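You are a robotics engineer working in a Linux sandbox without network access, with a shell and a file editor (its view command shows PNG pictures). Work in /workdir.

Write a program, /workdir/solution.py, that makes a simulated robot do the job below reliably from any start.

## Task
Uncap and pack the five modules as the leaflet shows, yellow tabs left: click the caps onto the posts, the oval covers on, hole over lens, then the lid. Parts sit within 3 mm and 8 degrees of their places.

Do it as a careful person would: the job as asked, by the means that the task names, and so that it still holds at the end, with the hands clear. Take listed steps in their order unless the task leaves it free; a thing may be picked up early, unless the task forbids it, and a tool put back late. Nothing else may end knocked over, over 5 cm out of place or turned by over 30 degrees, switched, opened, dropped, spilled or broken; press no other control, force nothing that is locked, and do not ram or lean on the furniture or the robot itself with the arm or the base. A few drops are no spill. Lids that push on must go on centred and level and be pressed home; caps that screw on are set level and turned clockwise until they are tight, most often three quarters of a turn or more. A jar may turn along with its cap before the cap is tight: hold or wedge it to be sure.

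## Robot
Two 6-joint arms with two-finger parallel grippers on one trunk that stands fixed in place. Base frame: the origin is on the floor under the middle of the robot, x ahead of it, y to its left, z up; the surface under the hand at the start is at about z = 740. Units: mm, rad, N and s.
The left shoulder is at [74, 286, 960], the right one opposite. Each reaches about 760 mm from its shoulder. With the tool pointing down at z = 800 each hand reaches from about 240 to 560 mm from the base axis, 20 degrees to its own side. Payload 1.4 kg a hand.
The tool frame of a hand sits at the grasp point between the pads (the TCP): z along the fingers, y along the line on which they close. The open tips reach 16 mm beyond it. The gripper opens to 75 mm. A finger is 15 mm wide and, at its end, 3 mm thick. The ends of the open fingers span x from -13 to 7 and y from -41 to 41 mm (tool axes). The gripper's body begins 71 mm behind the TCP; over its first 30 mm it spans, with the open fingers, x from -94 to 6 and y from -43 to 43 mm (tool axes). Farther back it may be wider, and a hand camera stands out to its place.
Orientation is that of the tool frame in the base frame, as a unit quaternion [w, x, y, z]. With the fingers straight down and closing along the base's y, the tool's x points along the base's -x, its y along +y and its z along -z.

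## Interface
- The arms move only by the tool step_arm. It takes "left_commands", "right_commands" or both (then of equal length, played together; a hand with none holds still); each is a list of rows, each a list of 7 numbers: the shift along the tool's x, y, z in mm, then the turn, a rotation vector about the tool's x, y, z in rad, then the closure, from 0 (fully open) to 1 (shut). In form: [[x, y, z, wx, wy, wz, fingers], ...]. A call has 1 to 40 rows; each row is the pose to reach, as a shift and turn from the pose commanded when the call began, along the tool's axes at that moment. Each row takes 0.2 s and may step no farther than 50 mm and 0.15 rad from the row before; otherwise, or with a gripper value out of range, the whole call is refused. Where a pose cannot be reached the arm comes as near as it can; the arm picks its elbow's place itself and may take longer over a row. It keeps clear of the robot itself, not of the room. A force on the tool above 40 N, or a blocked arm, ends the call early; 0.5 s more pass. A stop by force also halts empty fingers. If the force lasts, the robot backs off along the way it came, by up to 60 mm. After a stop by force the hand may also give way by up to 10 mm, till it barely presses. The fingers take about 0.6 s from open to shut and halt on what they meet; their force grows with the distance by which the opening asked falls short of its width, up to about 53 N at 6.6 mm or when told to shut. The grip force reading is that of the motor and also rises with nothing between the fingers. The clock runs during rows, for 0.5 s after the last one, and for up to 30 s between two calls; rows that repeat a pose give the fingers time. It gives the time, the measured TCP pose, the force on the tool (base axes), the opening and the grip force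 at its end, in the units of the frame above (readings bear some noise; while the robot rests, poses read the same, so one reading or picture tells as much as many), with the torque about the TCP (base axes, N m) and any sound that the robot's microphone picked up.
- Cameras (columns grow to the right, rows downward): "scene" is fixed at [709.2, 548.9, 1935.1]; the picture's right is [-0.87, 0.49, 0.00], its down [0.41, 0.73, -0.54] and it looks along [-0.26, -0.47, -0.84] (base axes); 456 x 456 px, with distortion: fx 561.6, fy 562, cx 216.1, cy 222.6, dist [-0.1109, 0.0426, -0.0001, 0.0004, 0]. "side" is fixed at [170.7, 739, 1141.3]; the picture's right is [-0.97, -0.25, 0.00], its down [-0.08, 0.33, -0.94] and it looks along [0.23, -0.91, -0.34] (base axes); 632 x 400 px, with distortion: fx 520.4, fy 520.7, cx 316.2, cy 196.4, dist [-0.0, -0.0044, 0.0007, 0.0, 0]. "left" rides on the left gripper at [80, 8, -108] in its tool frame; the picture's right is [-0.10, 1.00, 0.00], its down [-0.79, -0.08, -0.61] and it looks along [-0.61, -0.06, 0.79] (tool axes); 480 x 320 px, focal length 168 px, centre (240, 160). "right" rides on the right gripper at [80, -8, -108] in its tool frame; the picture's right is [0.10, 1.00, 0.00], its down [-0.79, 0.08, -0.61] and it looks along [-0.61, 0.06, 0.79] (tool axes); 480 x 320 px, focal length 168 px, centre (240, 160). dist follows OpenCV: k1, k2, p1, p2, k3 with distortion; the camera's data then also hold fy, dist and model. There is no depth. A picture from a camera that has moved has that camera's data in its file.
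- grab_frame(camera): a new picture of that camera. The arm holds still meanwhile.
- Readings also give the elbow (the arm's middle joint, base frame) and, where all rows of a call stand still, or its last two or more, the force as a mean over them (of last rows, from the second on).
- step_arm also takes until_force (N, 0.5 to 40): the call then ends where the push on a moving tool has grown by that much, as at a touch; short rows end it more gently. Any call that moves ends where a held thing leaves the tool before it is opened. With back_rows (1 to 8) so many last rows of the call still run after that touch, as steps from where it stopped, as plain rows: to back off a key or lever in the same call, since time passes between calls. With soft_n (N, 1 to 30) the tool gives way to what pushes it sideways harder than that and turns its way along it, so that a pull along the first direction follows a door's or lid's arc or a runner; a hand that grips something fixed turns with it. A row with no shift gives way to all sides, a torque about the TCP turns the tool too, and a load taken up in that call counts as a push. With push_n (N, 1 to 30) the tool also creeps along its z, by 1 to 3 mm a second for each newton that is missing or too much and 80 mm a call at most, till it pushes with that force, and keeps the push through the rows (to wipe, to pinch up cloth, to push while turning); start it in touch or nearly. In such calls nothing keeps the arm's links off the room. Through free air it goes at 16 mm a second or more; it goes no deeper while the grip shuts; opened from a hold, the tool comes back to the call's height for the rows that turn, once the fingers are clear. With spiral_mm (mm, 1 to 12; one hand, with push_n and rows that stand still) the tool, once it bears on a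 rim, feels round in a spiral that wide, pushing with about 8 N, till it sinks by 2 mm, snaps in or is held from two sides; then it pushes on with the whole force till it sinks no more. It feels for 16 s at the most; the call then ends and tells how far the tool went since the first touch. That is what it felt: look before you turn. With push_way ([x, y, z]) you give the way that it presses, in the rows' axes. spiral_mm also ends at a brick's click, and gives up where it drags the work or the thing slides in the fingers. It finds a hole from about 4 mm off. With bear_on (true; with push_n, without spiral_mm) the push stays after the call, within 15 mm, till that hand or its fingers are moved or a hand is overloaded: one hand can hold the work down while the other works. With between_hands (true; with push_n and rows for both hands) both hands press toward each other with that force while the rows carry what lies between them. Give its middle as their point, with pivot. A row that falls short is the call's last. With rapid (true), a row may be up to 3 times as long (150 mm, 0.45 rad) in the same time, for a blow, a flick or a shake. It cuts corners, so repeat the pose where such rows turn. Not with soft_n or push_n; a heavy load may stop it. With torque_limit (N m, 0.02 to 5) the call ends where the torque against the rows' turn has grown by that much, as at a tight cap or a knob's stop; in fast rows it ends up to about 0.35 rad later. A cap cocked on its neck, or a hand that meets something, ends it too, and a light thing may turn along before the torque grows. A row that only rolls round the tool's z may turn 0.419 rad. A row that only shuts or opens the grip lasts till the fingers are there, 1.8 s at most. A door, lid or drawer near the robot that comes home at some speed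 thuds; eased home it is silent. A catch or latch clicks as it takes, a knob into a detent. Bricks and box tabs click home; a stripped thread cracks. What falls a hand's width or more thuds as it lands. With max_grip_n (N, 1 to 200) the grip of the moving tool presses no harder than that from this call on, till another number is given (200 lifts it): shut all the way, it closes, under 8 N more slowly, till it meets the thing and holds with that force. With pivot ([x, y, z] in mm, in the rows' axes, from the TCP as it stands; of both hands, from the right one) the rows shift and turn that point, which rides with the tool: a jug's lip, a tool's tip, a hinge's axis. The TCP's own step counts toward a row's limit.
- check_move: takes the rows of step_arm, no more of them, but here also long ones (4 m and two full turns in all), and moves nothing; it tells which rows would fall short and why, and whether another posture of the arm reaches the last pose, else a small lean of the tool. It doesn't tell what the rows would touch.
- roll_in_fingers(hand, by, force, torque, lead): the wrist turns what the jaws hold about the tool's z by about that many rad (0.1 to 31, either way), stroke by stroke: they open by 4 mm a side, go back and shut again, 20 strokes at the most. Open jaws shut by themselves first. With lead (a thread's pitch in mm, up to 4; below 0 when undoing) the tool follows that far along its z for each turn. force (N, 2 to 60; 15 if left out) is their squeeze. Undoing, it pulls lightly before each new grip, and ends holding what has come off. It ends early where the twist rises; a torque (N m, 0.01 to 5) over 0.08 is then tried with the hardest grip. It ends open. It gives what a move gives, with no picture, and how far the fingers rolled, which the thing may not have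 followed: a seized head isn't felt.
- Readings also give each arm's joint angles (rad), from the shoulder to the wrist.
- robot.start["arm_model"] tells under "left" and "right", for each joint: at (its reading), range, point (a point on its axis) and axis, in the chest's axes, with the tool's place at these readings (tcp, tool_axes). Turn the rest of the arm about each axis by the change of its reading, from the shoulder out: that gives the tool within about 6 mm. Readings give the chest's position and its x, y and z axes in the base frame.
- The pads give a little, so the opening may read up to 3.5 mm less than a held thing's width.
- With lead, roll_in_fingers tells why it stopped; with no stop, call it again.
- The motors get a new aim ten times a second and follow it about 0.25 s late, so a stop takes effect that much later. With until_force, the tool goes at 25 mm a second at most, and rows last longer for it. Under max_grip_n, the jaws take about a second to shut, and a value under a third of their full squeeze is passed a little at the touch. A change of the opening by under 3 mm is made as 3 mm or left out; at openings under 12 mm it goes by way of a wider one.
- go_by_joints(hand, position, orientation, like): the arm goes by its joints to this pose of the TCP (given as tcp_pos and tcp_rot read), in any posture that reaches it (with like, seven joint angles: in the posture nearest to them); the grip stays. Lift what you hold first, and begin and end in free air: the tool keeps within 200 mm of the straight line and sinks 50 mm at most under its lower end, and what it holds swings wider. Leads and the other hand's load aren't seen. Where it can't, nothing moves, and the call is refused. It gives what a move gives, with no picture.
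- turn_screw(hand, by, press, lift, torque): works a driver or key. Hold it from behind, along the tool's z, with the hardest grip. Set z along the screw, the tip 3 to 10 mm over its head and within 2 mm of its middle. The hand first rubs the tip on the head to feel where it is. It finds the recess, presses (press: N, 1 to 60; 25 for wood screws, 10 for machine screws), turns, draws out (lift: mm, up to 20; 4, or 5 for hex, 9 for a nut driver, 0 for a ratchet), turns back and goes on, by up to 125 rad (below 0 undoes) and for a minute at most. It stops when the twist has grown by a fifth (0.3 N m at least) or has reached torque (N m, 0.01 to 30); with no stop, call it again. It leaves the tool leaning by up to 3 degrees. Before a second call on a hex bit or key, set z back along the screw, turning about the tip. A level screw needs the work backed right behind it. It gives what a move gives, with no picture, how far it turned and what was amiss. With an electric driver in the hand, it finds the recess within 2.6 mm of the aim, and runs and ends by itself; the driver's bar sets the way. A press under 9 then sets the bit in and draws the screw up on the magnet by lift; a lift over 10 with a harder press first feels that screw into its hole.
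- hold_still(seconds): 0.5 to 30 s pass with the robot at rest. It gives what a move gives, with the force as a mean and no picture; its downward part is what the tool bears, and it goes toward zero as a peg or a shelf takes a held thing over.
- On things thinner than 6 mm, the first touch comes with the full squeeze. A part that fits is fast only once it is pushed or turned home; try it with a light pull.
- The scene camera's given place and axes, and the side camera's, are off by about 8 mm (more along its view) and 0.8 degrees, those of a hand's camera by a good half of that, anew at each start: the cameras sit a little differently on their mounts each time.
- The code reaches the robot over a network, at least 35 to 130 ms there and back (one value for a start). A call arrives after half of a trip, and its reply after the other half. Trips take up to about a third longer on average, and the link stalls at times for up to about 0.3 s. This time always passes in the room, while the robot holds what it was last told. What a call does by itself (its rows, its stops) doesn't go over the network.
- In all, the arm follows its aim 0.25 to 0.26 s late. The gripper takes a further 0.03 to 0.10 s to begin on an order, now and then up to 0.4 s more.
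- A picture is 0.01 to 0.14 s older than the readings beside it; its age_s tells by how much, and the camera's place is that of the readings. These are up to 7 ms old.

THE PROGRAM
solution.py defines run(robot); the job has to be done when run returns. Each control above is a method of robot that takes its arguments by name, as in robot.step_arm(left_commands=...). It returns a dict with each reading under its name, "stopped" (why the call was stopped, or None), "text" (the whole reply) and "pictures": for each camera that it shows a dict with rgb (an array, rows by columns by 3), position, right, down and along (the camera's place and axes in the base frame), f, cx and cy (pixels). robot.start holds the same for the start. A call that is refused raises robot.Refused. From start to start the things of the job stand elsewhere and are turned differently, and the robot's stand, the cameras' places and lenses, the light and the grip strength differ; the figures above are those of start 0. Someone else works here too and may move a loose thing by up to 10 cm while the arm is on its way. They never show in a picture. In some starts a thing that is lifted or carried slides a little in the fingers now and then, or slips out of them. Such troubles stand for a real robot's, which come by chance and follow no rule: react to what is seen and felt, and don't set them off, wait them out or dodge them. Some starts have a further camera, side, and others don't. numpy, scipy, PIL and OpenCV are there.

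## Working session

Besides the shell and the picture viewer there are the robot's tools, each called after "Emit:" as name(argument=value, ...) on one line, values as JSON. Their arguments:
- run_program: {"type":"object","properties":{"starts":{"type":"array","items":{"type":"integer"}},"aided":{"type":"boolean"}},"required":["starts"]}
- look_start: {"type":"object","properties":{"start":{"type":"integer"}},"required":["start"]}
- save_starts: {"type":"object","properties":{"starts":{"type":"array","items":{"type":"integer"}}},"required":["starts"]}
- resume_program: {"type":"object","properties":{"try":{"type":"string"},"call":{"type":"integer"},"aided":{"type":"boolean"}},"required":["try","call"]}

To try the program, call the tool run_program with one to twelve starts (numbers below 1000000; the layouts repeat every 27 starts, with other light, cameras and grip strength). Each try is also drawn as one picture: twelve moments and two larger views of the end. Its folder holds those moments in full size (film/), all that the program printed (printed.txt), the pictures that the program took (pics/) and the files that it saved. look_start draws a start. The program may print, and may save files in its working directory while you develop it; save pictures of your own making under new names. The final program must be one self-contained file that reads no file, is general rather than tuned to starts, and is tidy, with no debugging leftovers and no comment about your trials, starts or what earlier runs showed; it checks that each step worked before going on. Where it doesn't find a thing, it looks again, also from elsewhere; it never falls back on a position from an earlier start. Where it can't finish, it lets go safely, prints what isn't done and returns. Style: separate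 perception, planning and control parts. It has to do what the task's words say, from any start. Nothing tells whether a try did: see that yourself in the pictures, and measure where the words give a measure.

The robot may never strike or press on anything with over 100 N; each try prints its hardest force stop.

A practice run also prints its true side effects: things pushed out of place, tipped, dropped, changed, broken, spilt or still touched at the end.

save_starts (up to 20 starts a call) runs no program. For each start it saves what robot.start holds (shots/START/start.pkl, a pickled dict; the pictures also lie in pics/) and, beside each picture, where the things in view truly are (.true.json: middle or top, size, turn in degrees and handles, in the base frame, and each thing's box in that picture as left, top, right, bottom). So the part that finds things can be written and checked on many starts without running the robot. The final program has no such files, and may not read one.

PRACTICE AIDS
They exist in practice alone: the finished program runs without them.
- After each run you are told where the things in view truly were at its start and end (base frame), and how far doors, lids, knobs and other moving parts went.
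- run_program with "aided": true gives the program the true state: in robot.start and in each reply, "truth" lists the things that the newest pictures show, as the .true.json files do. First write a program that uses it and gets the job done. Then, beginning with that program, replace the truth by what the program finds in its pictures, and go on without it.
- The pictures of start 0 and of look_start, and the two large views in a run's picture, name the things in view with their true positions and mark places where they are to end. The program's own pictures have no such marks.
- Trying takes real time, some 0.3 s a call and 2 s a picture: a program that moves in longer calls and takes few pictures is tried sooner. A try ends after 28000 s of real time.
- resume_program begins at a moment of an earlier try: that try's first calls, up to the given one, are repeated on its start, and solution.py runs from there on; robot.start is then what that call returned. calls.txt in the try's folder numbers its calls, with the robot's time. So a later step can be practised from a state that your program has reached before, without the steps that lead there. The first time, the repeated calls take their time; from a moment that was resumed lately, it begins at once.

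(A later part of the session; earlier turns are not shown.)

Emit:
run_program(starts=[2025,2026,2027,2028,2029,2030,2031,2032,2033,2034,2035,2036])

```text
start 2025: the program ran to its end; ended at 2187 s after 1253 calls; force stops 0; side effects: none; picture: runs/067_start2025/film.png
truly, at the start (base frame, mm): blister strip middle [306.0, -141.0, 746.0], turned -94.0 degrees; sample module middle [430.0, 254.0, 758.0], turned -49.0 degrees; sample module middle [436.0, 149.0, 758.0], turned -144.0 degrees; sample module middle [373.0, 195.0, 758.0], turned 26.0 degrees; sample module middle [308.0, 241.0, 758.0], turned -104.0 degrees; sample module middle [315.0, 134.0, 758.0], turned 76.0 degrees; round transport cap middle [430.0, 254.0, 765.0], turned -49.0 degrees; oval face cover middle [667.0, -348.0, 745.0], turned 122.0 degrees; round transport cap middle [436.0, 149.0, 765.0], turned -144.0 degrees; oval face cover middle [463.0, -329.0, 753.0], turned 175.0 degrees; round transport cap middle [373.0, 195.0, 765.0], turned 26.0 degrees; oval face cover middle [510.0, -434.0, 753.0], turned 150.0 degrees; round transport cap middle [308.0, 241.0, 765.0], turned -104.0 degrees; oval face cover middle [389.0, -461.0, 745.0], turned 115.0 degrees; round transport cap middle [315.0, 134.0, 765.0], turned 76.0 degrees; oval face cover middle [472.0, -480.0, 753.0], turned -41.0 degrees
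truly, at the end (base frame, mm): blister strip middle [395.0, -119.0, 756.0], turned -90.0 degrees; sample module middle [395.0, -53.0, 761.0], turned -91.0 degrees; sample module middle [394.0, -188.0, 761.0], turned -90.0 degrees; sample module middle [394.0, -120.0, 761.0], turned -91.0 degrees; sample module middle [394.0, -87.0, 761.0], turned -93.0 degrees; sample module middle [395.0, -154.0, 761.0], turned -89.0 degrees; round transport cap middle [470.0, -30.0, 767.0], turned 14.0 degrees; oval face cover middle [395.0, -53.0, 768.0], turned -90.0 degrees; round transport cap middle [470.0, -210.0, 767.0], turned 34.0 degrees; oval face cover middle [394.0, -188.0, 768.0], turned -89.0 degrees; round transport cap middle [470.0, -120.0, 767.0], turned -74.0 degrees; oval face cover middle [394.0, -87.0, 768.0], turned -91.0 degrees; round transport cap middle [470.0, -165.0, 767.0], turned -119.0 degrees; oval face cover middle [394.0, -120.0, 768.0], turned -90.0 degrees; round transport cap middle [470.0, -75.0, 767.0], turned -13.0 degrees; oval face cover middle [395.0, -154.0, 768.0], turned -91.0 degrees
All five modules are packed.

start 2026: the program ran to its end; ended at 1867 s after 1011 calls; force stops 0; side effects: strip cover is still touched; picture: runs/067_start2026/film.png
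truly, at the start (base frame, mm): blister strip middle [355.0, -409.0, 746.0], turned -92.0 degrees; sample module middle [396.0, 211.0, 758.0], turned -52.0 degrees; sample module middle [397.0, 106.0, 758.0], turned -147.0 degrees; sample module middle [337.0, 155.0, 758.0], turned 23.0 degrees; sample module middle [274.0, 204.0, 758.0], turned -107.0 degrees; sample module middle [275.0, 97.0, 758.0], turned 73.0 degrees; round transport cap middle [396.0, 211.0, 765.0], turned -52.0 degrees; oval face cover middle [470.0, -269.0, 745.0], turned 114.0 degrees; round transport cap middle [397.0, 106.0, 765.0], turned -147.0 degrees; oval face cover middle [449.0, -337.0, 753.0], turned 119.0 degrees; round transport cap middle [337.0, 155.0, 765.0], turned 23.0 degrees; oval face cover middle [496.0, -380.0, 753.0], turned 165.0 degrees; round transport cap middle [274.0, 204.0, 765.0], turned -107.0 degrees; oval face cover middle [430.0, -404.0, 753.0], turned -1.0 degrees; round transport cap middle [275.0, 97.0, 765.0], turned 73.0 degrees; oval face cover middle [692.0, -410.0, 745.0], turned 45.0 degrees
truly, at the end (base frame, mm): blister strip middle [394.0, -119.0, 756.0], turned 90.0 degrees; sample module middle [396.0, -121.0, 761.0], turned -89.0 degrees; sample module middle [393.0, -187.0, 761.0], turned -94.0 degrees; sample module middle [393.0, -86.0, 761.0], turned -89.0 degrees; sample module middle [393.0, -154.0, 761.0], turned -92.0 degrees; sample module middle [393.0, -51.0, 761.0], turned -88.0 degrees; round transport cap middle [470.0, -210.0, 767.0], turned 2.0 degrees; oval face cover middle [470.0, -269.0, 745.0], turned 114.0 degrees; round transport cap middle [470.0, -165.0, 767.0], turned 55.0 degrees; oval face cover middle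 [393.0, -187.0, 768.0], turned -90.0 degrees; round transport cap middle [470.0, -120.0, 767.0], turned -21.0 degrees; oval face cover middle [394.0, -86.0, 768.0], turned -90.0 degrees; round transport cap middle [470.0, -75.0, 767.0], turned 145.0 degrees; oval face cover middle [393.0, -154.0, 768.0], turned -93.0 degrees; round transport cap middle [470.0, -30.0, 767.0], turned 146.0 degrees; oval face cover middle [319.0, -442.0, 886.0], turned 53.0 degrees
Giving up: the right hand finds no free way.
Not done: 2 covers on the modules, the lid on the blister

start 2027: the program ran to its end; ended at 1963 s after 1165 calls; force stops 1, the hardest at 40 N; side effects: none; picture: runs/067_start2027/film.png
truly, at the start (base frame, mm): blister strip middle [353.0, -274.0, 746.0], turned -90.0 degrees; sample module middle [539.0, 374.0, 758.0], turned -53.0 degrees; sample module middle [538.0, 269.0, 758.0], turned -148.0 degrees; sample module middle [479.0, 319.0, 758.0], turned 22.0 degrees; sample module middle [417.0, 369.0, 758.0], turned -108.0 degrees; sample module middle [416.0, 262.0, 758.0], turned 72.0 degrees; round transport cap middle [539.0, 374.0, 765.0], turned -53.0 degrees; oval face cover middle [509.0, -182.0, 745.0], turned -47.0 degrees; round transport cap middle [538.0, 269.0, 765.0], turned -148.0 degrees; oval face cover middle [494.0, -329.0, 753.0], turned 4.0 degrees; round transport cap middle [479.0, 319.0, 765.0], turned 22.0 degrees; oval face cover middle [546.0, -310.0, 753.0], turned 71.0 degrees; round transport cap middle [417.0, 369.0, 765.0], turned -108.0 degrees; oval face cover middle [454.0, -404.0, 753.0], turned 170.0 degrees; round transport cap middle [416.0, 262.0, 765.0], turned 72.0 degrees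; oval face cover middle [352.0, -340.0, 747.0], turned 53.0 degrees
truly, at the end (base frame, mm): blister strip middle [396.0, -21.0, 756.0], turned -90.0 degrees; sample module middle [394.0, 47.0, 761.0], turned -90.0 degrees; sample module middle [394.0, -89.0, 761.0], turned -91.0 degrees; sample module middle [394.0, -21.0, 761.0], turned -90.0 degrees; sample module middle [396.0, 13.0, 761.0], turned -90.0 degrees; sample module middle [395.0, -55.0, 761.0], turned -92.0 degrees; round transport cap middle [470.0, 70.0, 767.0], turned 106.0 degrees; oval face cover middle [396.0, 13.0, 768.0], turned -89.0 degrees; round transport cap middle [470.0, -65.0, 767.0], turned -148.0 degrees; oval face cover middle [395.0, -55.0, 768.0], turned -90.0 degrees; round transport cap middle [470.0, -20.0, 767.0], turned -109.0 degrees; oval face cover middle [395.0, 47.0, 768.0], turned -89.0 degrees; round transport cap middle [470.0, 25.0, 767.0], turned -42.0 degrees; oval face cover middle [395.0, -89.0, 768.0], turned -90.0 degrees; round transport cap middle [470.0, -110.0, 767.0], turned 91.0 degrees; oval face cover middle [394.0, -21.0, 768.0], turned -91.0 degrees
All five modules are packed.

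start 2028: the program ran to its end; ended at 1973 s after 1102 calls; force stops 0; side effects: none; picture: runs/067_start2028/film.png
truly, at the start (base frame, mm): blister strip middle [239.0, -15.0, 746.0], turned 120.0 degrees; sample module middle [375.0, 360.0, 758.0], turned -58.0 degrees; sample module middle [365.0, 256.0, 758.0], turned -153.0 degrees; sample module middle [310.0, 311.0, 758.0], turned 17.0 degrees; sample module middle [253.0, 366.0, 758.0], turned -113.0 degrees; sample module middle [243.0, 260.0, 758.0], turned 67.0 degrees; round transport cap middle [375.0, 360.0, 765.0], turned -58.0 degrees; oval face cover middle [410.0, -260.0, 753.0], turned -169.0 degrees; round transport cap middle [365.0, 256.0, 765.0], turned -153.0 degrees; oval face cover middle [402.0, -346.0, 753.0], turned 55.0 degrees; round transport cap middle [310.0, 311.0, 765.0], turned 17.0 degrees; oval face cover middle [471.0, -319.0, 753.0], turned 167.0 degrees; round transport cap middle [253.0, 366.0, 765.0], turned -113.0 degrees; oval face cover middle [305.0, -333.0, 745.0], turned 123.0 degrees; round transport cap middle [243.0, 260.0, 765.0], turned 67.0 degrees; oval face cover middle [460.0, -477.0, 745.0], turned 21.0 degrees
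truly, at the end (base frame, mm): blister strip middle [346.0, -20.0, 756.0], turned -90.0 degrees; sample module middle [345.0, -21.0, 761.0], turned -92.0 degrees; sample module middle [345.0, -55.0, 761.0], turned -93.0 degrees; sample module middle [345.0, -88.0, 761.0], turned -89.0 degrees; sample module middle [345.0, 13.0, 761.0], turned -92.0 degrees; sample module middle [345.0, 48.0, 761.0], turned -91.0 degrees; round transport cap middle [420.0, -20.0, 767.0], turned 166.0 degrees; oval face cover middle [345.0, -55.0, 768.0], turned -90.0 degrees; round transport cap middle [420.0, 25.0, 767.0], turned 86.0 degrees; oval face cover middle [345.0, 48.0, 768.0], turned -90.0 degrees; round transport cap middle [420.0, 70.0, 767.0], turned -59.0 degrees; oval face cover middle [345.0, 13.0, 768.0], turned -90.0 degrees; round transport cap middle [420.0, -65.0, 767.0], turned 30.0 degrees; oval face cover middle [345.0, -21.0, 768.0], turned -90.0 degrees; round transport cap middle [420.0, -110.0, 767.0], turned -71.0 degrees; oval face cover middle [345.0, -88.0, 768.0], turned -89.0 degrees
All five modules are packed.

start 2029: the program ran to its end; ended at 1914 s after 1104 calls; force stops 0; side effects: none; picture: runs/067_start2029/film.png
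truly, at the start (base frame, mm): blister strip middle [359.0, -368.0, 746.0], turned -88.0 degrees; sample module middle [517.0, 262.0, 758.0], turned -59.0 degrees; sample module middle [506.0, 157.0, 758.0], turned -154.0 degrees; sample module middle [452.0, 213.0, 758.0], turned 16.0 degrees; sample module middle [396.0, 269.0, 758.0], turned -114.0 degrees; sample module middle [384.0, 163.0, 758.0], turned 66.0 degrees; round transport cap middle [517.0, 262.0, 765.0], turned -59.0 degrees; oval face cover middle [597.0, -386.0, 745.0], turned 95.0 degrees; round transport cap middle [506.0, 157.0, 765.0], turned -154.0 degrees; oval face cover middle [449.0, -404.0, 753.0], turned -108.0 degrees; round transport cap middle [452.0, 213.0, 765.0], turned 16.0 degrees; oval face cover middle [524.0, -385.0, 753.0], turned 150.0 degrees; round transport cap middle [396.0, 269.0, 765.0], turned -114.0 degrees; oval face cover middle [504.0, -511.0, 753.0], turned -107.0 degrees; round transport cap middle [384.0, 163.0, 765.0], turned 66.0 degrees; oval face cover middle [351.0, -495.0, 745.0], turned -93.0 degrees
truly, at the end (base frame, mm): blister strip middle [395.0, -119.0, 756.0], turned 90.0 degrees; sample module middle [394.0, -87.0, 761.0], turned -90.0 degrees; sample module middle [394.0, -120.0, 761.0], turned -91.0 degrees; sample module middle [394.0, -153.0, 761.0], turned -89.0 degrees; sample module middle [394.0, -53.0, 761.0], turned -92.0 degrees; sample module middle [394.0, -187.0, 761.0], turned -95.0 degrees; round transport cap middle [470.0, -120.0, 767.0], turned 148.0 degrees; oval face cover middle [394.0, -53.0, 768.0], turned -91.0 degrees; round transport cap middle [470.0, -75.0, 767.0], turned -76.0 degrees; oval face cover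 middle [394.0, -153.0, 768.0], turned -90.0 degrees; round transport cap middle [470.0, -210.0, 767.0], turned -135.0 degrees; oval face cover middle [394.0, -187.0, 768.0], turned -92.0 degrees; round transport cap middle [470.0, -165.0, 767.0], turned -121.0 degrees; oval face cover middle [394.0, -87.0, 768.0], turned -90.0 degrees; round transport cap middle [470.0, -30.0, 767.0], turned -88.0 degrees; oval face cover middle [394.0, -120.0, 768.0], turned -90.0 degrees
All five modules are packed.

start 2030: the program ran to its end; ended at 1801 s after 1119 calls; force stops 0; side effects: none; picture: runs/067_start2030/film.png
truly, at the start (base frame, mm): blister strip middle [356.0, -287.0, 746.0], turned -90.0 degrees; sample module middle [416.0, 344.0, 758.0], turned -50.0 degrees; sample module middle [420.0, 239.0, 758.0], turned -145.0 degrees; sample module middle [358.0, 286.0, 758.0], turned 25.0 degrees; sample module middle [294.0, 333.0, 758.0], turned -105.0 degrees; sample module middle [299.0, 226.0, 758.0], turned 75.0 degrees; round transport cap middle [416.0, 344.0, 765.0], turned -50.0 degrees; oval face cover middle [544.0, -48.0, 745.0], turned 6.0 degrees; round transport cap middle [420.0, 239.0, 765.0], turned -145.0 degrees; oval face cover middle [432.0, -285.0, 753.0], turned -1.0 degrees; round transport cap middle [358.0, 286.0, 765.0], turned 25.0 degrees; oval face cover middle [610.0, -281.0, 745.0], turned 162.0 degrees; round transport cap middle [294.0, 333.0, 765.0], turned -105.0 degrees; oval face cover middle [582.0, -379.0, 745.0], turned -127.0 degrees; round transport cap middle [299.0, 226.0, 765.0], turned 75.0 degrees; oval face cover middle [427.0, -385.0, 753.0], turned -151.0 degrees
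truly, at the end (base frame, mm): blister strip middle [395.0, -20.0, 756.0], turned -90.0 degrees; sample module middle [394.0, 14.0, 761.0], turned -90.0 degrees; sample module middle [395.0, 47.0, 761.0], turned -88.0 degrees; sample module middle [394.0, -87.0, 761.0], turned -88.0 degrees; sample module middle [394.0, -21.0, 761.0], turned -89.0 degrees; sample module middle [394.0, -55.0, 761.0], turned -89.0 degrees; round transport cap middle [470.0, -20.0, 767.0], turned 55.0 degrees; oval face cover middle [395.0, 47.0, 768.0], turned -90.0 degrees; round transport cap middle [470.0, -65.0, 767.0], turned -60.0 degrees; oval face cover middle [394.0, -55.0, 768.0], turned -90.0 degrees; round transport cap middle [470.0, 70.0, 767.0], turned -61.0 degrees; oval face cover middle [394.0, -21.0, 768.0], turned -91.0 degrees; round transport cap middle [470.0, 25.0, 767.0], turned -48.0 degrees; oval face cover middle [394.0, -87.0, 768.0], turned -88.0 degrees; round transport cap middle [470.0, -110.0, 767.0], turned -30.0 degrees; oval face cover middle [394.0, 14.0, 768.0], turned -90.0 degrees
All five modules are packed.

start 2031: the program ran to its end; ended at 1939 s after 1197 calls; force stops 0; side effects: none; picture: runs/067_start2031/film.png
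truly, at the start (base frame, mm): blister strip middle [308.0, -359.0, 746.0], turned -97.0 degrees; sample module middle [437.0, 296.0, 758.0], turned -65.0 degrees; sample module middle [414.0, 194.0, 758.0], turned -160.0 degrees; sample module middle [367.0, 255.0, 758.0], turned 10.0 degrees; sample module middle [317.0, 317.0, 758.0], turned -120.0 degrees; sample module middle [294.0, 213.0, 758.0], turned 60.0 degrees; round transport cap middle [437.0, 296.0, 765.0], turned -65.0 degrees; oval face cover middle [547.0, -251.0, 745.0], turned 74.0 degrees; round transport cap middle [414.0, 194.0, 765.0], turned -160.0 degrees; oval face cover middle [567.0, -168.0, 745.0], turned 174.0 degrees; round transport cap middle [367.0, 255.0, 765.0], turned 10.0 degrees; oval face cover middle [553.0, -327.0, 745.0], turned 79.0 degrees; round transport cap middle [317.0, 317.0, 765.0], turned -120.0 degrees; oval face cover middle [394.0, -364.0, 753.0], turned -136.0 degrees; round transport cap middle [294.0, 213.0, 765.0], turned 60.0 degrees; oval face cover middle [640.0, -329.0, 745.0], turned 10.0 degrees
truly, at the end (base frame, mm): blister strip middle [345.0, -70.0, 756.0], turned -90.0 degrees; sample module middle [345.0, -103.0, 761.0], turned -91.0 degrees; sample module middle [344.0, -3.0, 761.0], turned -92.0 degrees; sample module middle [344.0, -37.0, 761.0], turned -92.0 degrees; sample module middle [344.0, -70.0, 761.0], turned -91.0 degrees; sample module middle [344.0, -137.0, 761.0], turned -94.0 degrees; round transport cap middle [420.0, -25.0, 767.0], turned 160.0 degrees; oval face cover middle [344.0, -137.0, 768.0], turned -91.0 degrees; round transport cap middle [420.0, -115.0, 767.0], turned -46.0 degrees; oval face cover middle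 [345.0, -103.0, 768.0], turned -89.0 degrees; round transport cap middle [420.0, -160.0, 767.0], turned 72.0 degrees; oval face cover middle [344.0, -37.0, 768.0], turned -90.0 degrees; round transport cap middle [420.0, -70.0, 767.0], turned 81.0 degrees; oval face cover middle [344.0, -70.0, 768.0], turned -89.0 degrees; round transport cap middle [420.0, 20.0, 767.0], turned -75.0 degrees; oval face cover middle [344.0, -3.0, 768.0], turned -90.0 degrees
All five modules are packed.

start 2032: the program ran to its end; ended at 1955 s after 1131 calls; force stops 0; side effects: none; picture: runs/067_start2032/film.png
truly, at the start (base frame, mm): blister strip middle [239.0, -186.0, 746.0], turned -68.0 degrees; sample module middle [361.0, 274.0, 758.0], turned -35.0 degrees; sample module middle [394.0, 175.0, 758.0], turned -130.0 degrees; sample module middle [321.0, 203.0, 758.0], turned 40.0 degrees; sample module middle [247.0, 231.0, 758.0], turned -90.0 degrees; sample module middle [280.0, 129.0, 758.0], turned 90.0 degrees; round transport cap middle [361.0, 274.0, 765.0], turned -35.0 degrees; oval face cover middle [412.0, -300.0, 753.0], turned 29.0 degrees; round transport cap middle [394.0, 175.0, 765.0], turned -130.0 degrees; oval face cover middle [564.0, -189.0, 745.0], turned 15.0 degrees; round transport cap middle [321.0, 203.0, 765.0], turned 40.0 degrees; oval face cover middle [547.0, -270.0, 745.0], turned -172.0 degrees; round transport cap middle [247.0, 231.0, 765.0], turned -90.0 degrees; oval face cover middle [459.0, -431.0, 753.0], turned -18.0 degrees; round transport cap middle [280.0, 129.0, 765.0], turned 90.0 degrees; oval face cover middle [551.0, -520.0, 745.0], turned 99.0 degrees
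truly, at the end (base frame, mm): blister strip middle [345.0, -70.0, 756.0], turned 90.0 degrees; sample module middle [344.0, -70.0, 761.0], turned -92.0 degrees; sample module middle [345.0, -3.0, 761.0], turned -91.0 degrees; sample module middle [344.0, -138.0, 761.0], turned -90.0 degrees; sample module middle [344.0, -36.0, 761.0], turned -92.0 degrees; sample module middle [344.0, -103.0, 761.0], turned -89.0 degrees; round transport cap middle [420.0, -115.0, 767.0], turned 91.0 degrees; oval face cover middle [344.0, -70.0, 768.0], turned -90.0 degrees; round transport cap middle [420.0, -70.0, 767.0], turned 76.0 degrees; oval face cover middle [344.0, -138.0, 768.0], turned -88.0 degrees; round transport cap middle [420.0, 20.0, 767.0], turned -90.0 degrees; oval face cover middle [345.0, -3.0, 768.0], turned -90.0 degrees; round transport cap middle [420.0, -160.0, 767.0], turned -16.0 degrees; oval face cover middle [344.0, -103.0, 768.0], turned -89.0 degrees; round transport cap middle [420.0, -25.0, 767.0], turned -90.0 degrees; oval face cover middle [344.0, -36.0, 768.0], turned -91.0 degrees
All five modules are packed.

start 2033: the program ran to its end; ended at 2339 s after 1368 calls; force stops 0; side effects: none; picture: runs/067_start2033/film.png
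truly, at the start (base frame, mm): blister strip middle [430.0, -126.0, 746.0], turned 87.0 degrees; sample module middle [545.0, 411.0, 758.0], turned -55.0 degrees; sample module middle [542.0, 306.0, 758.0], turned -150.0 degrees; sample module middle [483.0, 357.0, 758.0], turned 20.0 degrees; sample module middle [423.0, 409.0, 758.0], turned -110.0 degrees; sample module middle [420.0, 302.0, 758.0], turned 70.0 degrees; round transport cap middle [545.0, 411.0, 765.0], turned -55.0 degrees; oval face cover middle [704.0, -36.0, 745.0], turned 78.0 degrees; round transport cap middle [542.0, 306.0, 765.0], turned -150.0 degrees; oval face cover middle [548.0, -216.0, 753.0], turned -3.0 degrees; round transport cap middle [483.0, 357.0, 765.0], turned 20.0 degrees; oval face cover middle [668.0, -91.0, 745.0], turned 96.0 degrees; round transport cap middle [423.0, 409.0, 765.0], turned -110.0 degrees; oval face cover middle [580.0, -262.0, 753.0], turned 25.0 degrees; round transport cap middle [420.0, 302.0, 765.0], turned 70.0 degrees; oval face cover middle [595.0, -303.0, 753.0], turned -87.0 degrees
truly, at the end (base frame, mm): blister strip middle [495.0, 81.0, 756.0], turned 90.0 degrees; sample module middle [494.0, 13.0, 761.0], turned -92.0 degrees; sample module middle [495.0, 115.0, 761.0], turned -91.0 degrees; sample module middle [496.0, 148.0, 761.0], turned -91.0 degrees; sample module middle [494.0, 48.0, 761.0], turned -90.0 degrees; sample module middle [494.0, 81.0, 761.0], turned -91.0 degrees; round transport cap middle [570.0, 35.0, 767.0], turned 176.0 degrees; oval face cover middle [494.0, 48.0, 768.0], turned -90.0 degrees; round transport cap middle [570.0, 125.0, 767.0], turned 0.0 degrees; oval face cover middle [494.0, 13.0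, 768.0], turned -91.0 degrees; round transport cap middle [570.0, 80.0, 767.0], turned -74.0 degrees; oval face cover middle [494.0, 81.0, 768.0], turned -91.0 degrees; round transport cap middle [570.0, -10.0, 767.0], turned 104.0 degrees; oval face cover middle [496.0, 148.0, 768.0], turned -90.0 degrees; round transport cap middle [570.0, 170.0, 767.0], turned -31.0 degrees; oval face cover middle [495.0, 115.0, 768.0], turned -90.0 degrees
All five modules are packed.

start 2034: the program ran to its end; ended at 1769 s after 1020 calls; force stops 0; side effects: none; picture: runs/067_start2034/film.png
truly, at the start (base frame, mm): blister strip middle [293.0, -50.0, 746.0], turned -15.0 degrees; sample module middle [413.0, 482.0, 758.0], turned -41.0 degrees; sample module middle [433.0, 379.0, 758.0], turned -136.0 degrees; sample module middle [365.0, 416.0, 758.0], turned 34.0 degrees; sample module middle [294.0, 452.0, 758.0], turned -96.0 degrees; sample module middle [315.0, 347.0, 758.0], turned 84.0 degrees; round transport cap middle [413.0, 482.0, 765.0], turned -41.0 degrees; oval face cover middle [563.0, -24.0, 745.0], turned -170.0 degrees; round transport cap middle [433.0, 379.0, 765.0], turned -136.0 degrees; oval face cover middle [430.0, -189.0, 753.0], turned -169.0 degrees; round transport cap middle [365.0, 416.0, 765.0], turned 34.0 degrees; oval face cover middle [477.0, -186.0, 753.0], turned 24.0 degrees; round transport cap middle [294.0, 452.0, 765.0], turned -96.0 degrees; oval face cover middle [601.0, -191.0, 745.0], turned -158.0 degrees; round transport cap middle [315.0, 347.0, 765.0], turned 84.0 degrees; oval face cover middle [652.0, -233.0, 745.0], turned -56.0 degrees
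truly, at the end (base frame, mm): blister strip middle [395.0, 80.0, 756.0], turned -90.0 degrees; sample module middle [394.0, 46.0, 761.0], turned -95.0 degrees; sample module middle [394.0, 79.0, 761.0], turned -91.0 degrees; sample module middle [395.0, 112.0, 761.0], turned -82.0 degrees; sample module middle [395.0, 147.0, 761.0], turned -93.0 degrees; sample module middle [394.0, 13.0, 761.0], turned -92.0 degrees; round transport cap middle [470.0, -10.0, 767.0], turned 166.0 degrees; oval face cover middle [395.0, 147.0, 768.0], turned -92.0 degrees; round transport cap middle [470.0, 35.0, 767.0], turned 90.0 degrees; oval face cover middle [394.0, 46.0, 768.0], turned -94.0 degrees; round transport cap middle [470.0, 80.0, 767.0], turned -68.0 degrees; oval face cover middle [394.0, 13.0, 768.0], turned -90.0 degrees; round transport cap middle [470.0, 170.0, 767.0], turned -48.0 degrees; oval face cover middle [395.0, 112.0, 768.0], turned -84.0 degrees; round transport cap middle [470.0, 125.0, 767.0], turned 7.0 degrees; oval face cover middle [394.0, 79.0, 768.0], turned -90.0 degrees
All five modules are packed.

start 2035: the program ran to its end; ended at 2242 s after 1364 calls; force stops 0; side effects: none; picture: runs/067_start2035/film.png
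truly, at the start (base frame, mm): blister strip middle [334.0, -212.0, 746.0], turned 1.0 degrees; sample module middle [520.0, 300.0, 758.0], turned -62.0 degrees; sample module middle [503.0, 196.0, 758.0], turned -157.0 degrees; sample module middle [452.0, 255.0, 758.0], turned 13.0 degrees; sample module middle [398.0, 314.0, 758.0], turned -117.0 degrees; sample module middle [381.0, 208.0, 758.0], turned 63.0 degrees; round transport cap middle [520.0, 300.0, 765.0], turned -62.0 degrees; oval face cover middle [723.0, -276.0, 745.0], turned 77.0 degrees; round transport cap middle [503.0, 196.0, 765.0], turned -157.0 degrees; oval face cover middle [515.0, -329.0, 753.0], turned -107.0 degrees; round transport cap middle [452.0, 255.0, 765.0], turned 13.0 degrees; oval face cover middle [554.0, -366.0, 753.0], turned 73.0 degrees; round transport cap middle [398.0, 314.0, 765.0], turned -117.0 degrees; oval face cover middle [444.0, -413.0, 745.0], turned -126.0 degrees; round transport cap middle [381.0, 208.0, 765.0], turned 63.0 degrees; oval face cover middle [528.0, -531.0, 745.0], turned -95.0 degrees
truly, at the end (base frame, mm): blister strip middle [445.0, -69.0, 756.0], turned 90.0 degrees; sample module middle [444.0, -37.0, 761.0], turned -88.0 degrees; sample module middle [444.0, -70.0, 761.0], turned -91.0 degrees; sample module middle [444.0, -138.0, 761.0], turned -97.0 degrees; sample module middle [444.0, -3.0, 761.0], turned -91.0 degrees; sample module middle [444.0, -104.0, 761.0], turned -88.0 degrees; round transport cap middle [520.0, -25.0, 767.0], turned 61.0 degrees; oval face cover middle [444.0, -3.0, 768.0], turned -90.0 degrees; round transport cap middle [520.0, 20.0, 767.0], turned 60.0 degrees; oval face cover middle [444.0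, -104.0, 768.0], turned -89.0 degrees; round transport cap middle [520.0, -160.0, 767.0], turned 26.0 degrees; oval face cover middle [444.0, -138.0, 768.0], turned -98.0 degrees; round transport cap middle [520.0, -115.0, 767.0], turned 134.0 degrees; oval face cover middle [444.0, -70.0, 768.0], turned -89.0 degrees; round transport cap middle [520.0, -70.0, 767.0], turned -61.0 degrees; oval face cover middle [444.0, -37.0, 768.0], turned -89.0 degrees
All five modules are packed.

start 2036: the program ran to its end; ended at 2057 s after 1290 calls; force stops 0; side effects: none; picture: runs/067_start2036/film.png
truly, at the start (base frame, mm): blister strip middle [338.0, -218.0, 746.0], turned -91.0 degrees; sample module middle [507.0, 408.0, 758.0], turned -56.0 degrees; sample module middle [501.0, 303.0, 758.0], turned -151.0 degrees; sample module middle [444.0, 356.0, 758.0], turned 19.0 degrees; sample module middle [385.0, 409.0, 758.0], turned -111.0 degrees; sample module middle [379.0, 302.0, 758.0], turned 69.0 degrees; round transport cap middle [507.0, 408.0, 765.0], turned -56.0 degrees; oval face cover middle [555.0, -44.0, 745.0], turned 67.0 degrees; round transport cap middle [501.0, 303.0, 765.0], turned -151.0 degrees; oval face cover middle [427.0, -252.0, 753.0], turned -155.0 degrees; round transport cap middle [444.0, 356.0, 765.0], turned 19.0 degrees; oval face cover middle [468.0, -297.0, 753.0], turned 80.0 degrees; round transport cap middle [385.0, 409.0, 765.0], turned -111.0 degrees; oval face cover middle [574.0, -166.0, 745.0], turned 42.0 degrees; round transport cap middle [379.0, 302.0, 765.0], turned 69.0 degrees; oval face cover middle [437.0, -351.0, 753.0], turned 23.0 degrees
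truly, at the end (base frame, mm): blister strip middle [394.0, 29.0, 756.0], turned -90.0 degrees; sample module middle [394.0, 95.0, 761.0], turned -90.0 degrees; sample module middle [394.0, -39.0, 761.0], turned -87.0 degrees; sample module middle [395.0, -5.0, 761.0], turned -88.0 degrees; sample module middle [393.0, 63.0, 761.0], turned -91.0 degrees; sample module middle [394.0, 29.0, 761.0], turned -89.0 degrees; round transport cap middle [470.0, 75.0, 767.0], turned 158.0 degrees; oval face cover middle [394.0, 29.0, 768.0], turned -89.0 degrees; round transport cap middle [470.0, -60.0, 767.0], turned 52.0 degrees; oval face cover middle [395.0, -5.0, 768.0], turned -89.0 degrees; round transport cap middle [470.0, -15.0, 767.0], turned -111.0 degrees; oval face cover middle [394.0, 95.0, 768.0], turned -89.0 degrees; round transport cap middle [470.0, 120.0, 767.0], turned 160.0 degrees; oval face cover middle [394.0, 63.0, 768.0], turned -91.0 degrees; round transport cap middle [470.0, 30.0, 767.0], turned -61.0 degrees; oval face cover middle [394.0, -39.0, 768.0], turned -87.0 degrees
All five modules are packed.
```

View /workdir/runs/067_start2026/film.png

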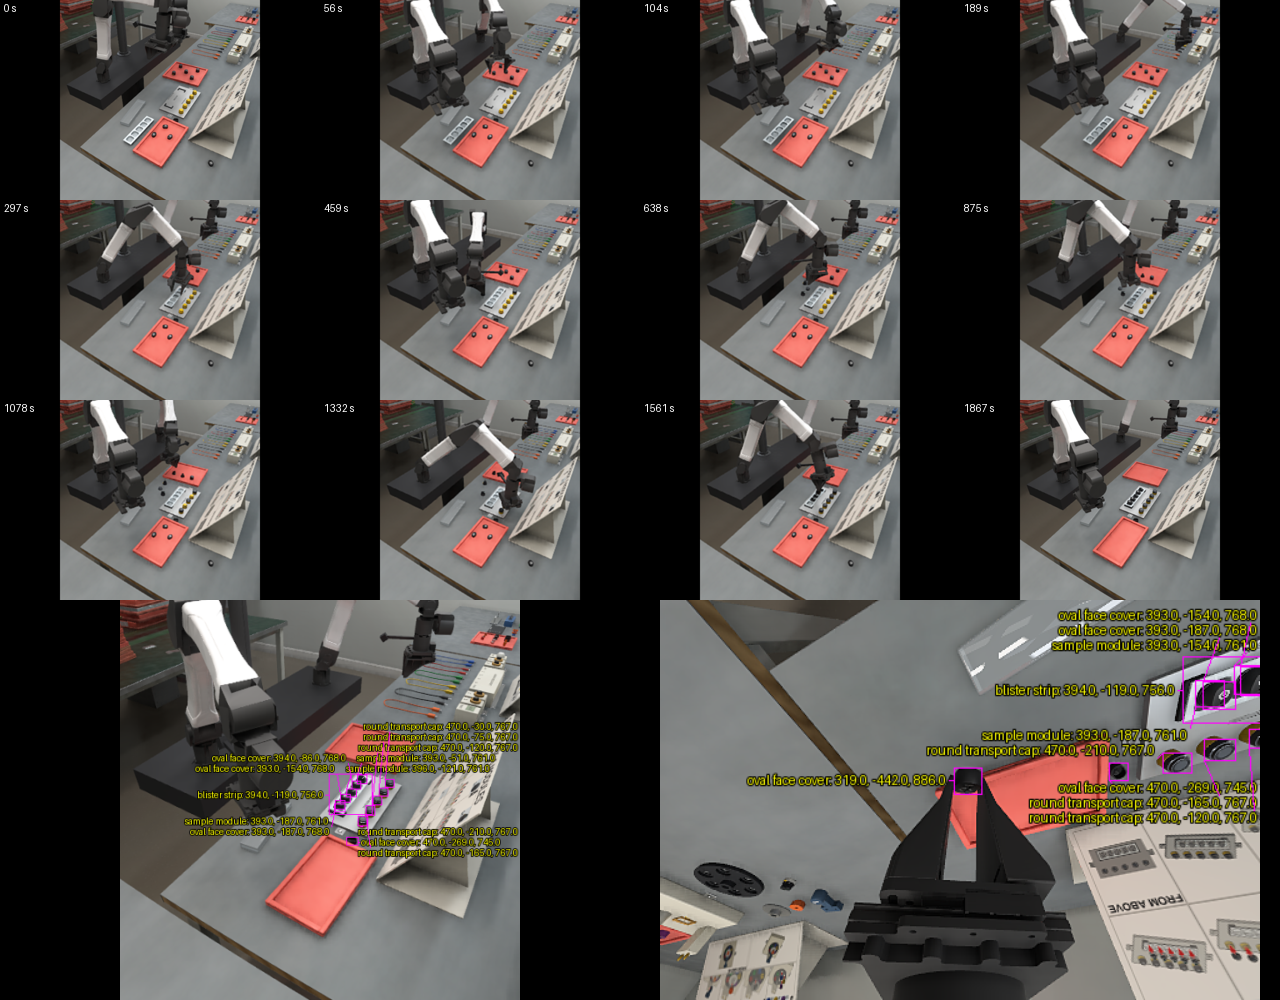

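```bash
cd /workdir; ls runs/067_start2026 runs/067_start2026/film; ls runs/067_start2026/pics | tail -30; tail -40 runs/067_start2026/calls.txt | cut -c1-200
```

```text
runs/067_start2026:
calls.txt
film
film.png
pics
printed.txt
solution.py

runs/067_start2026/film:
00_0s.png
01_56s.png
02_104s.png
03_189s.png
04_297s.png
05_459s.png
06_638s.png
07_875s.png
08_1078s.png
09_1332s.png
10_1561s.png
11_1867s.png
954_right.json
954_right.png
956_right.json
956_right.png
960_right.json
960_right.png
963_right.json
963_right.png
965_right.json
965_right.png
970_right.json
970_right.png
973_right.json
973_right.png
975_right.json
975_right.png
977_right.json
977_right.png
981_right.json
981_right.png
984_right.json
984_right.png
986_right.json
986_right.png
990_right.json
990_right.png
992_right.json
992_right.png
994_right.json
994_right.png
972 1800.2 s grab_frame
973 1802.9 s step_arm
974 1803.0 s grab_frame
975 1804.8 s step_arm
976 1808.8 s step_arm
977 1809.0 s grab_frame
978 1813.6 s step_arm
979 1813.8 s grab_frame
980 1815.7 s step_arm
981 1815.9 s grab_frame
982 1817.0 s step_arm
983 1817.2 s grab_frame
984 1819.4 s step_arm
985 1820.9 s step_arm
986 1822.4 s step_arm
987 1823.8 s step_arm
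988 1825.3 s step_arm
989 1827.8 s step_arm
990 1827.9 s grab_frame
991 1829.0 s step_arm
992 1829.2 s grab_frame
993 1830.5 s step_arm
994 1831.8 s step_arm
995 1836.8 s step_arm
996 1840.1 s step_arm
997 1840.3 s grab_frame
998 1844.5 s step_arm
999 1844.6 s grab_frame
1000 1847.1 s step_arm
1001 1847.3 s grab_frame
1002 1849.0 s step_arm
1003 1849.2 s grab_frame
1004 1851.1 s step_arm
1005 1852.4 s step_arm
1006 1854.3 s step_arm
1007 1855.4 s step_arm
1008 1857.3 s step_arm
1009 1857.4 s grab_frame
1010 1860.2 s step_arm
1011 1866.7 s step_arm
```

```bash
cd /workdir && sed -n 428,480p src/e_plan.py; grep -n "def travel" -A32 src/g_skills.py;  grep -n "def lay_down" -A22 src/g_skills.py; grep -n "def set_down" -A28 src/g_skills.py; grep -n "def rise" -A14 src/g_skills.py; grep -n "def stand_by" -A14 src/g_skills.py; cat runs/067_start2026/pics/997_right.json 2>/dev/null | head -30; ls runs/067_start2026/pics | sort -n | tail -8
```

```text
    # ---- ways

    def lowest(self, arm, tools):
        """The height of the lowest point of the hand, or of its load with a margin."""
        hand = hand_points(tools, arm.width)[..., 2].min(-1)
        if arm.load is None:
            return hand
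        return np.minimum(hand, apply(tools @ arm.load_pose, arm.load.kind.corners)[..., 2].min(-1) - 8)

    def aloft(self, arm, tools):
        return shifted(tools, np.maximum(SAFE_Z - self.lowest(arm, tools), 0)[..., None] * UP)

    def clearance(self, arm, tools, blocks):
        """The least distance, in these poses, between the hand and the blocks, and between its load and the robot."""
        gaps = [self.gaps(tools, arm.width, blocks).min()]
        if arm.load:
            gaps += [block.distance(apply(tools @ arm.load_pose, arm.load.kind.corners)).min() for block in ROBOT_BODY]
        return min(gaps)

    def route(self, arm, goal):
        """Postures that take the hand up, across and down to the goal, clear of everything."""
        here, there = self.aloft(arm, arm.tool), self.aloft(arm, goal)
        first, last = arm.joints_for(here), arm.joints_for(there)
        blocks = self.scene.blocks(self.scene.things) + ROBOT_BODY + hand_blocks(self.other(arm))
        enough = min(15.0, self.clearance(arm, np.array([here, there]), blocks) - 1)
        detours = [[]] + [[arm.joints_for(arm.station(bearing, radius, height)) * [1, 1, 1, 1, 1, 0] + share * np.eye(6)[5]
                           for bearing, share in stops]
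                          for radius, height in ((330, 860), (280, 950))
                          for stops in ([((first[0] + last[0]) / 2, (first[5] + last[5]) / 2)], [(first[0], first[5])],
                                        [(last[0], last[5])], [(first[0], first[5]), (last[0], last[5])])]
        best, widest = None, -np.inf
        for stops in detours:
            knots = [first, *stops, last]
            path = np.vstack([np.linspace(a, b, int(np.abs(b - a).max() / 0.09) + 2)[1:] for a, b in zip(knots[:-1], knots[1:])])
            tools = arm.tool_at(path, 0.0)
            sagging = self.lowest(arm, tools) < SAFE_Z - 1
            tools = self.aloft(arm, tools)
            path[sagging] = arm.joints_for(tools[sagging]) if sagging.any() else path[sagging]
            gap = min(self.clearance(arm, tools, blocks), self.gaps(arm.chain.forward(path), arm.width, ROBOT_BODY).min())
            if gap > widest:
                best, widest = path, gap
            if gap >= enough:
                break
        if widest < min(enough, 0):
            raise Trouble(f"the {arm.side} hand finds no free way")
        ends = [arm.joints_for(between(a, b, np.linspace(0, 1, int(abs(b[2, 3] - a[2, 3]) / 20) + 2)[1:]))
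                for a, b in ((arm.tool, here), (there, goal))]
        return np.vstack([ends[0], ends[0][-1:], best, best[-1:], ends[1]])
39:    def travel(self, arm, goal, rest=3):
40-        reply = arm.follow(self.planner.route(arm, goal), rest)
41-        self.carry_along()
42-        if reply["stopped"] or np.linalg.norm((arm.tool - goal)[:3, 3]) > 15:
43-            raise Trouble(f"the {arm.side} hand did not get through: {reply['stopped']}")
44-
45-    def move(self, arm, goal, speed=60.0, rest=3):
46-        reply = arm.move(goal, speed, rest)
47-        self.carry_along()
48-        if reply["stopped"]:
49-            raise Trouble(f"the {arm.side} hand was stopped: {reply['stopped']}")
50-        return reply
51-
52-    def view(self, arm, target, distance, turn=0.0, lean=0.0, off=16 * DEG, tried=()):
53-        """Take the hand to where its camera sees the target; false if that cannot be done."""
54-        tool = self.planner.view(arm, target, distance, turn, lean, off, tried)
55-        with contextlib.suppress(Trouble):
56-            if tool is not None:
57-                self.travel(arm, tool)
58-                return True
59-        return False
60-
61-    def nearest_arm(self, place):
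62-        return min(self.arms, key=lambda arm: np.linalg.norm((place - arm.chain.base)[:2]))
63-
64-    def stand_by(self, arm):
65-        station = arm.station(-0.5, 300, 900)
66-        if np.linalg.norm((arm.tool - station)[:3, 3]) > 30:
67-            self.travel(arm, station, 0)
68-
69-    def rise(self, arm):
70-        """Draw a hand that is down among the things slowly up, so that it drags none of them along."""
71-        depth = SAFE_Z - 10 - self.planner.lowest(arm, arm.tool)
390:    def lay_down(self, arm):
391-        """Get rid of the load, whichever way up it is held, close over a free spot."""
392-        self.stand_by(self.planner.other(arm))
393-        tool, spots = arm.station(0.0, 330, 900), self.planner.free_spots(arm.load)[0][:, :3, 3]
394-        spot = spots[np.linalg.norm(spots - tool[:3, 3], axis=1).argmin()]
395-        tool = pose(spot, tool[:3, :3])
396-        tool = raised(tool, spot[2] - self.planner.lowest(arm, tool) - 6)
397-        self.travel(arm, tool)
398-        self.let_go(arm)
399-        self.move(arm, raised(arm.tool, 40))
400-
401-    def find_foot(self, arm, spot):
402-        """Stand the load on a known floor for a moment: one camera cannot tell how deep in the fingers it sits."""
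403-        thing = arm.load
404-        self.travel(arm, self.holding(arm, spot, 12))
405-        self.check_load(arm)
406-        self.move(arm, self.holding(arm, spot, -6), 15)
407-        ray = thing.place - self.look(arm).eye
408-        error = ray * (spot[2, 3] - thing.place[2]) / ray[2]
409-        dbg('    foot', error, 'tips %.1f' % (hand_points(arm.tool, arm.width)[:, 2].min() - spot[2, 3]), arm.force)  # DEV
410-        if np.linalg.norm(error) < 6:
411-            arm.load_pose = inverse(arm.tool) @ shifted(thing.pose, error)
412-        self.move(arm, raised(arm.tool, 26), 40, 0)
377:    def set_down(self, arm, goal):
378-        """Leave the load on this spot, or on another if that is taken."""
379-        thing = arm.load
380-        self.stand_by(self.planner.other(arm))
381-        goals = (self.planner.parking(arm) if attempt else goal for attempt in range(4))
382-        goal = next((goal for goal in goals if self.lower_onto(arm, goal)), None)
383-        if goal is None:
384-            raise Trouble(f"there is no free spot for the {thing.kind.name}")
385-        self.let_go(arm)
386-        thing.pose, thing.propped = flat_pose(*thing.place[:2], goal[2, 3], yaw_of(thing.pose)), False
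387-        self.move(arm, raised(arm.tool, 40))
388-        self.recognise(arm, thing)
389-
390-    def lay_down(self, arm):
391-        """Get rid of the load, whichever way up it is held, close over a free spot."""
392-        self.stand_by(self.planner.other(arm))
393-        tool, spots = arm.station(0.0, 330, 900), self.planner.free_spots(arm.load)[0][:, :3, 3]
394-        spot = spots[np.linalg.norm(spots - tool[:3, 3], axis=1).argmin()]
395-        tool = pose(spot, tool[:3, :3])
396-        tool = raised(tool, spot[2] - self.planner.lowest(arm, tool) - 6)
397-        self.travel(arm, tool)
398-        self.let_go(arm)
399-        self.move(arm, raised(arm.tool, 40))
400-
401-    def find_foot(self, arm, spot):
402-        """Stand the load on a known floor for a moment: one camera cannot tell how deep in the fingers it sits."""
403-        thing = arm.load
404-        self.travel(arm, self.holding(arm, spot, 12))
405-        self.check_load(arm)
69:    def rise(self, arm):
70-        """Draw a hand that is down among the things slowly up, so that it drags none of them along."""
71-        depth = SAFE_Z - 10 - self.planner.lowest(arm, arm.tool)
72-        if depth > 3:
73-            self.move(arm, raised(arm.tool, min(depth, 20)), 20, 0)
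74-
75-    def carry_along(self):
76-        for arm in self.arms:
77-            if arm.load:
78-                arm.load.pose = arm.tool @ arm.load_pose
79-
80-    # ---- looking
81-
82-    def look(self, arm, at_other=False):
83-        """A shot from the hand's camera; the plate, if it is in view, corrects the arm's pose."""
64:    def stand_by(self, arm):
65-        station = arm.station(-0.5, 300, 900)
66-        if np.linalg.norm((arm.tool - station)[:3, 3]) > 30:
67-            self.travel(arm, station, 0)
68-
69-    def rise(self, arm):
70-        """Draw a hand that is down among the things slowly up, so that it drags none of them along."""
71-        depth = SAFE_Z - 10 - self.planner.lowest(arm, arm.tool)
72-        if depth > 3:
73-            self.move(arm, raised(arm.tool, min(depth, 20)), 20, 0)
74-
75-    def carry_along(self):
76-        for arm in self.arms:
77-            if arm.load:
78-                arm.load.pose = arm.tool @ arm.load_pose
1063_right.json
1063_right.png
1065_right.json
1065_right.png
1067_right.json
1067_right.png
1073_right.json
1073_right.png
```

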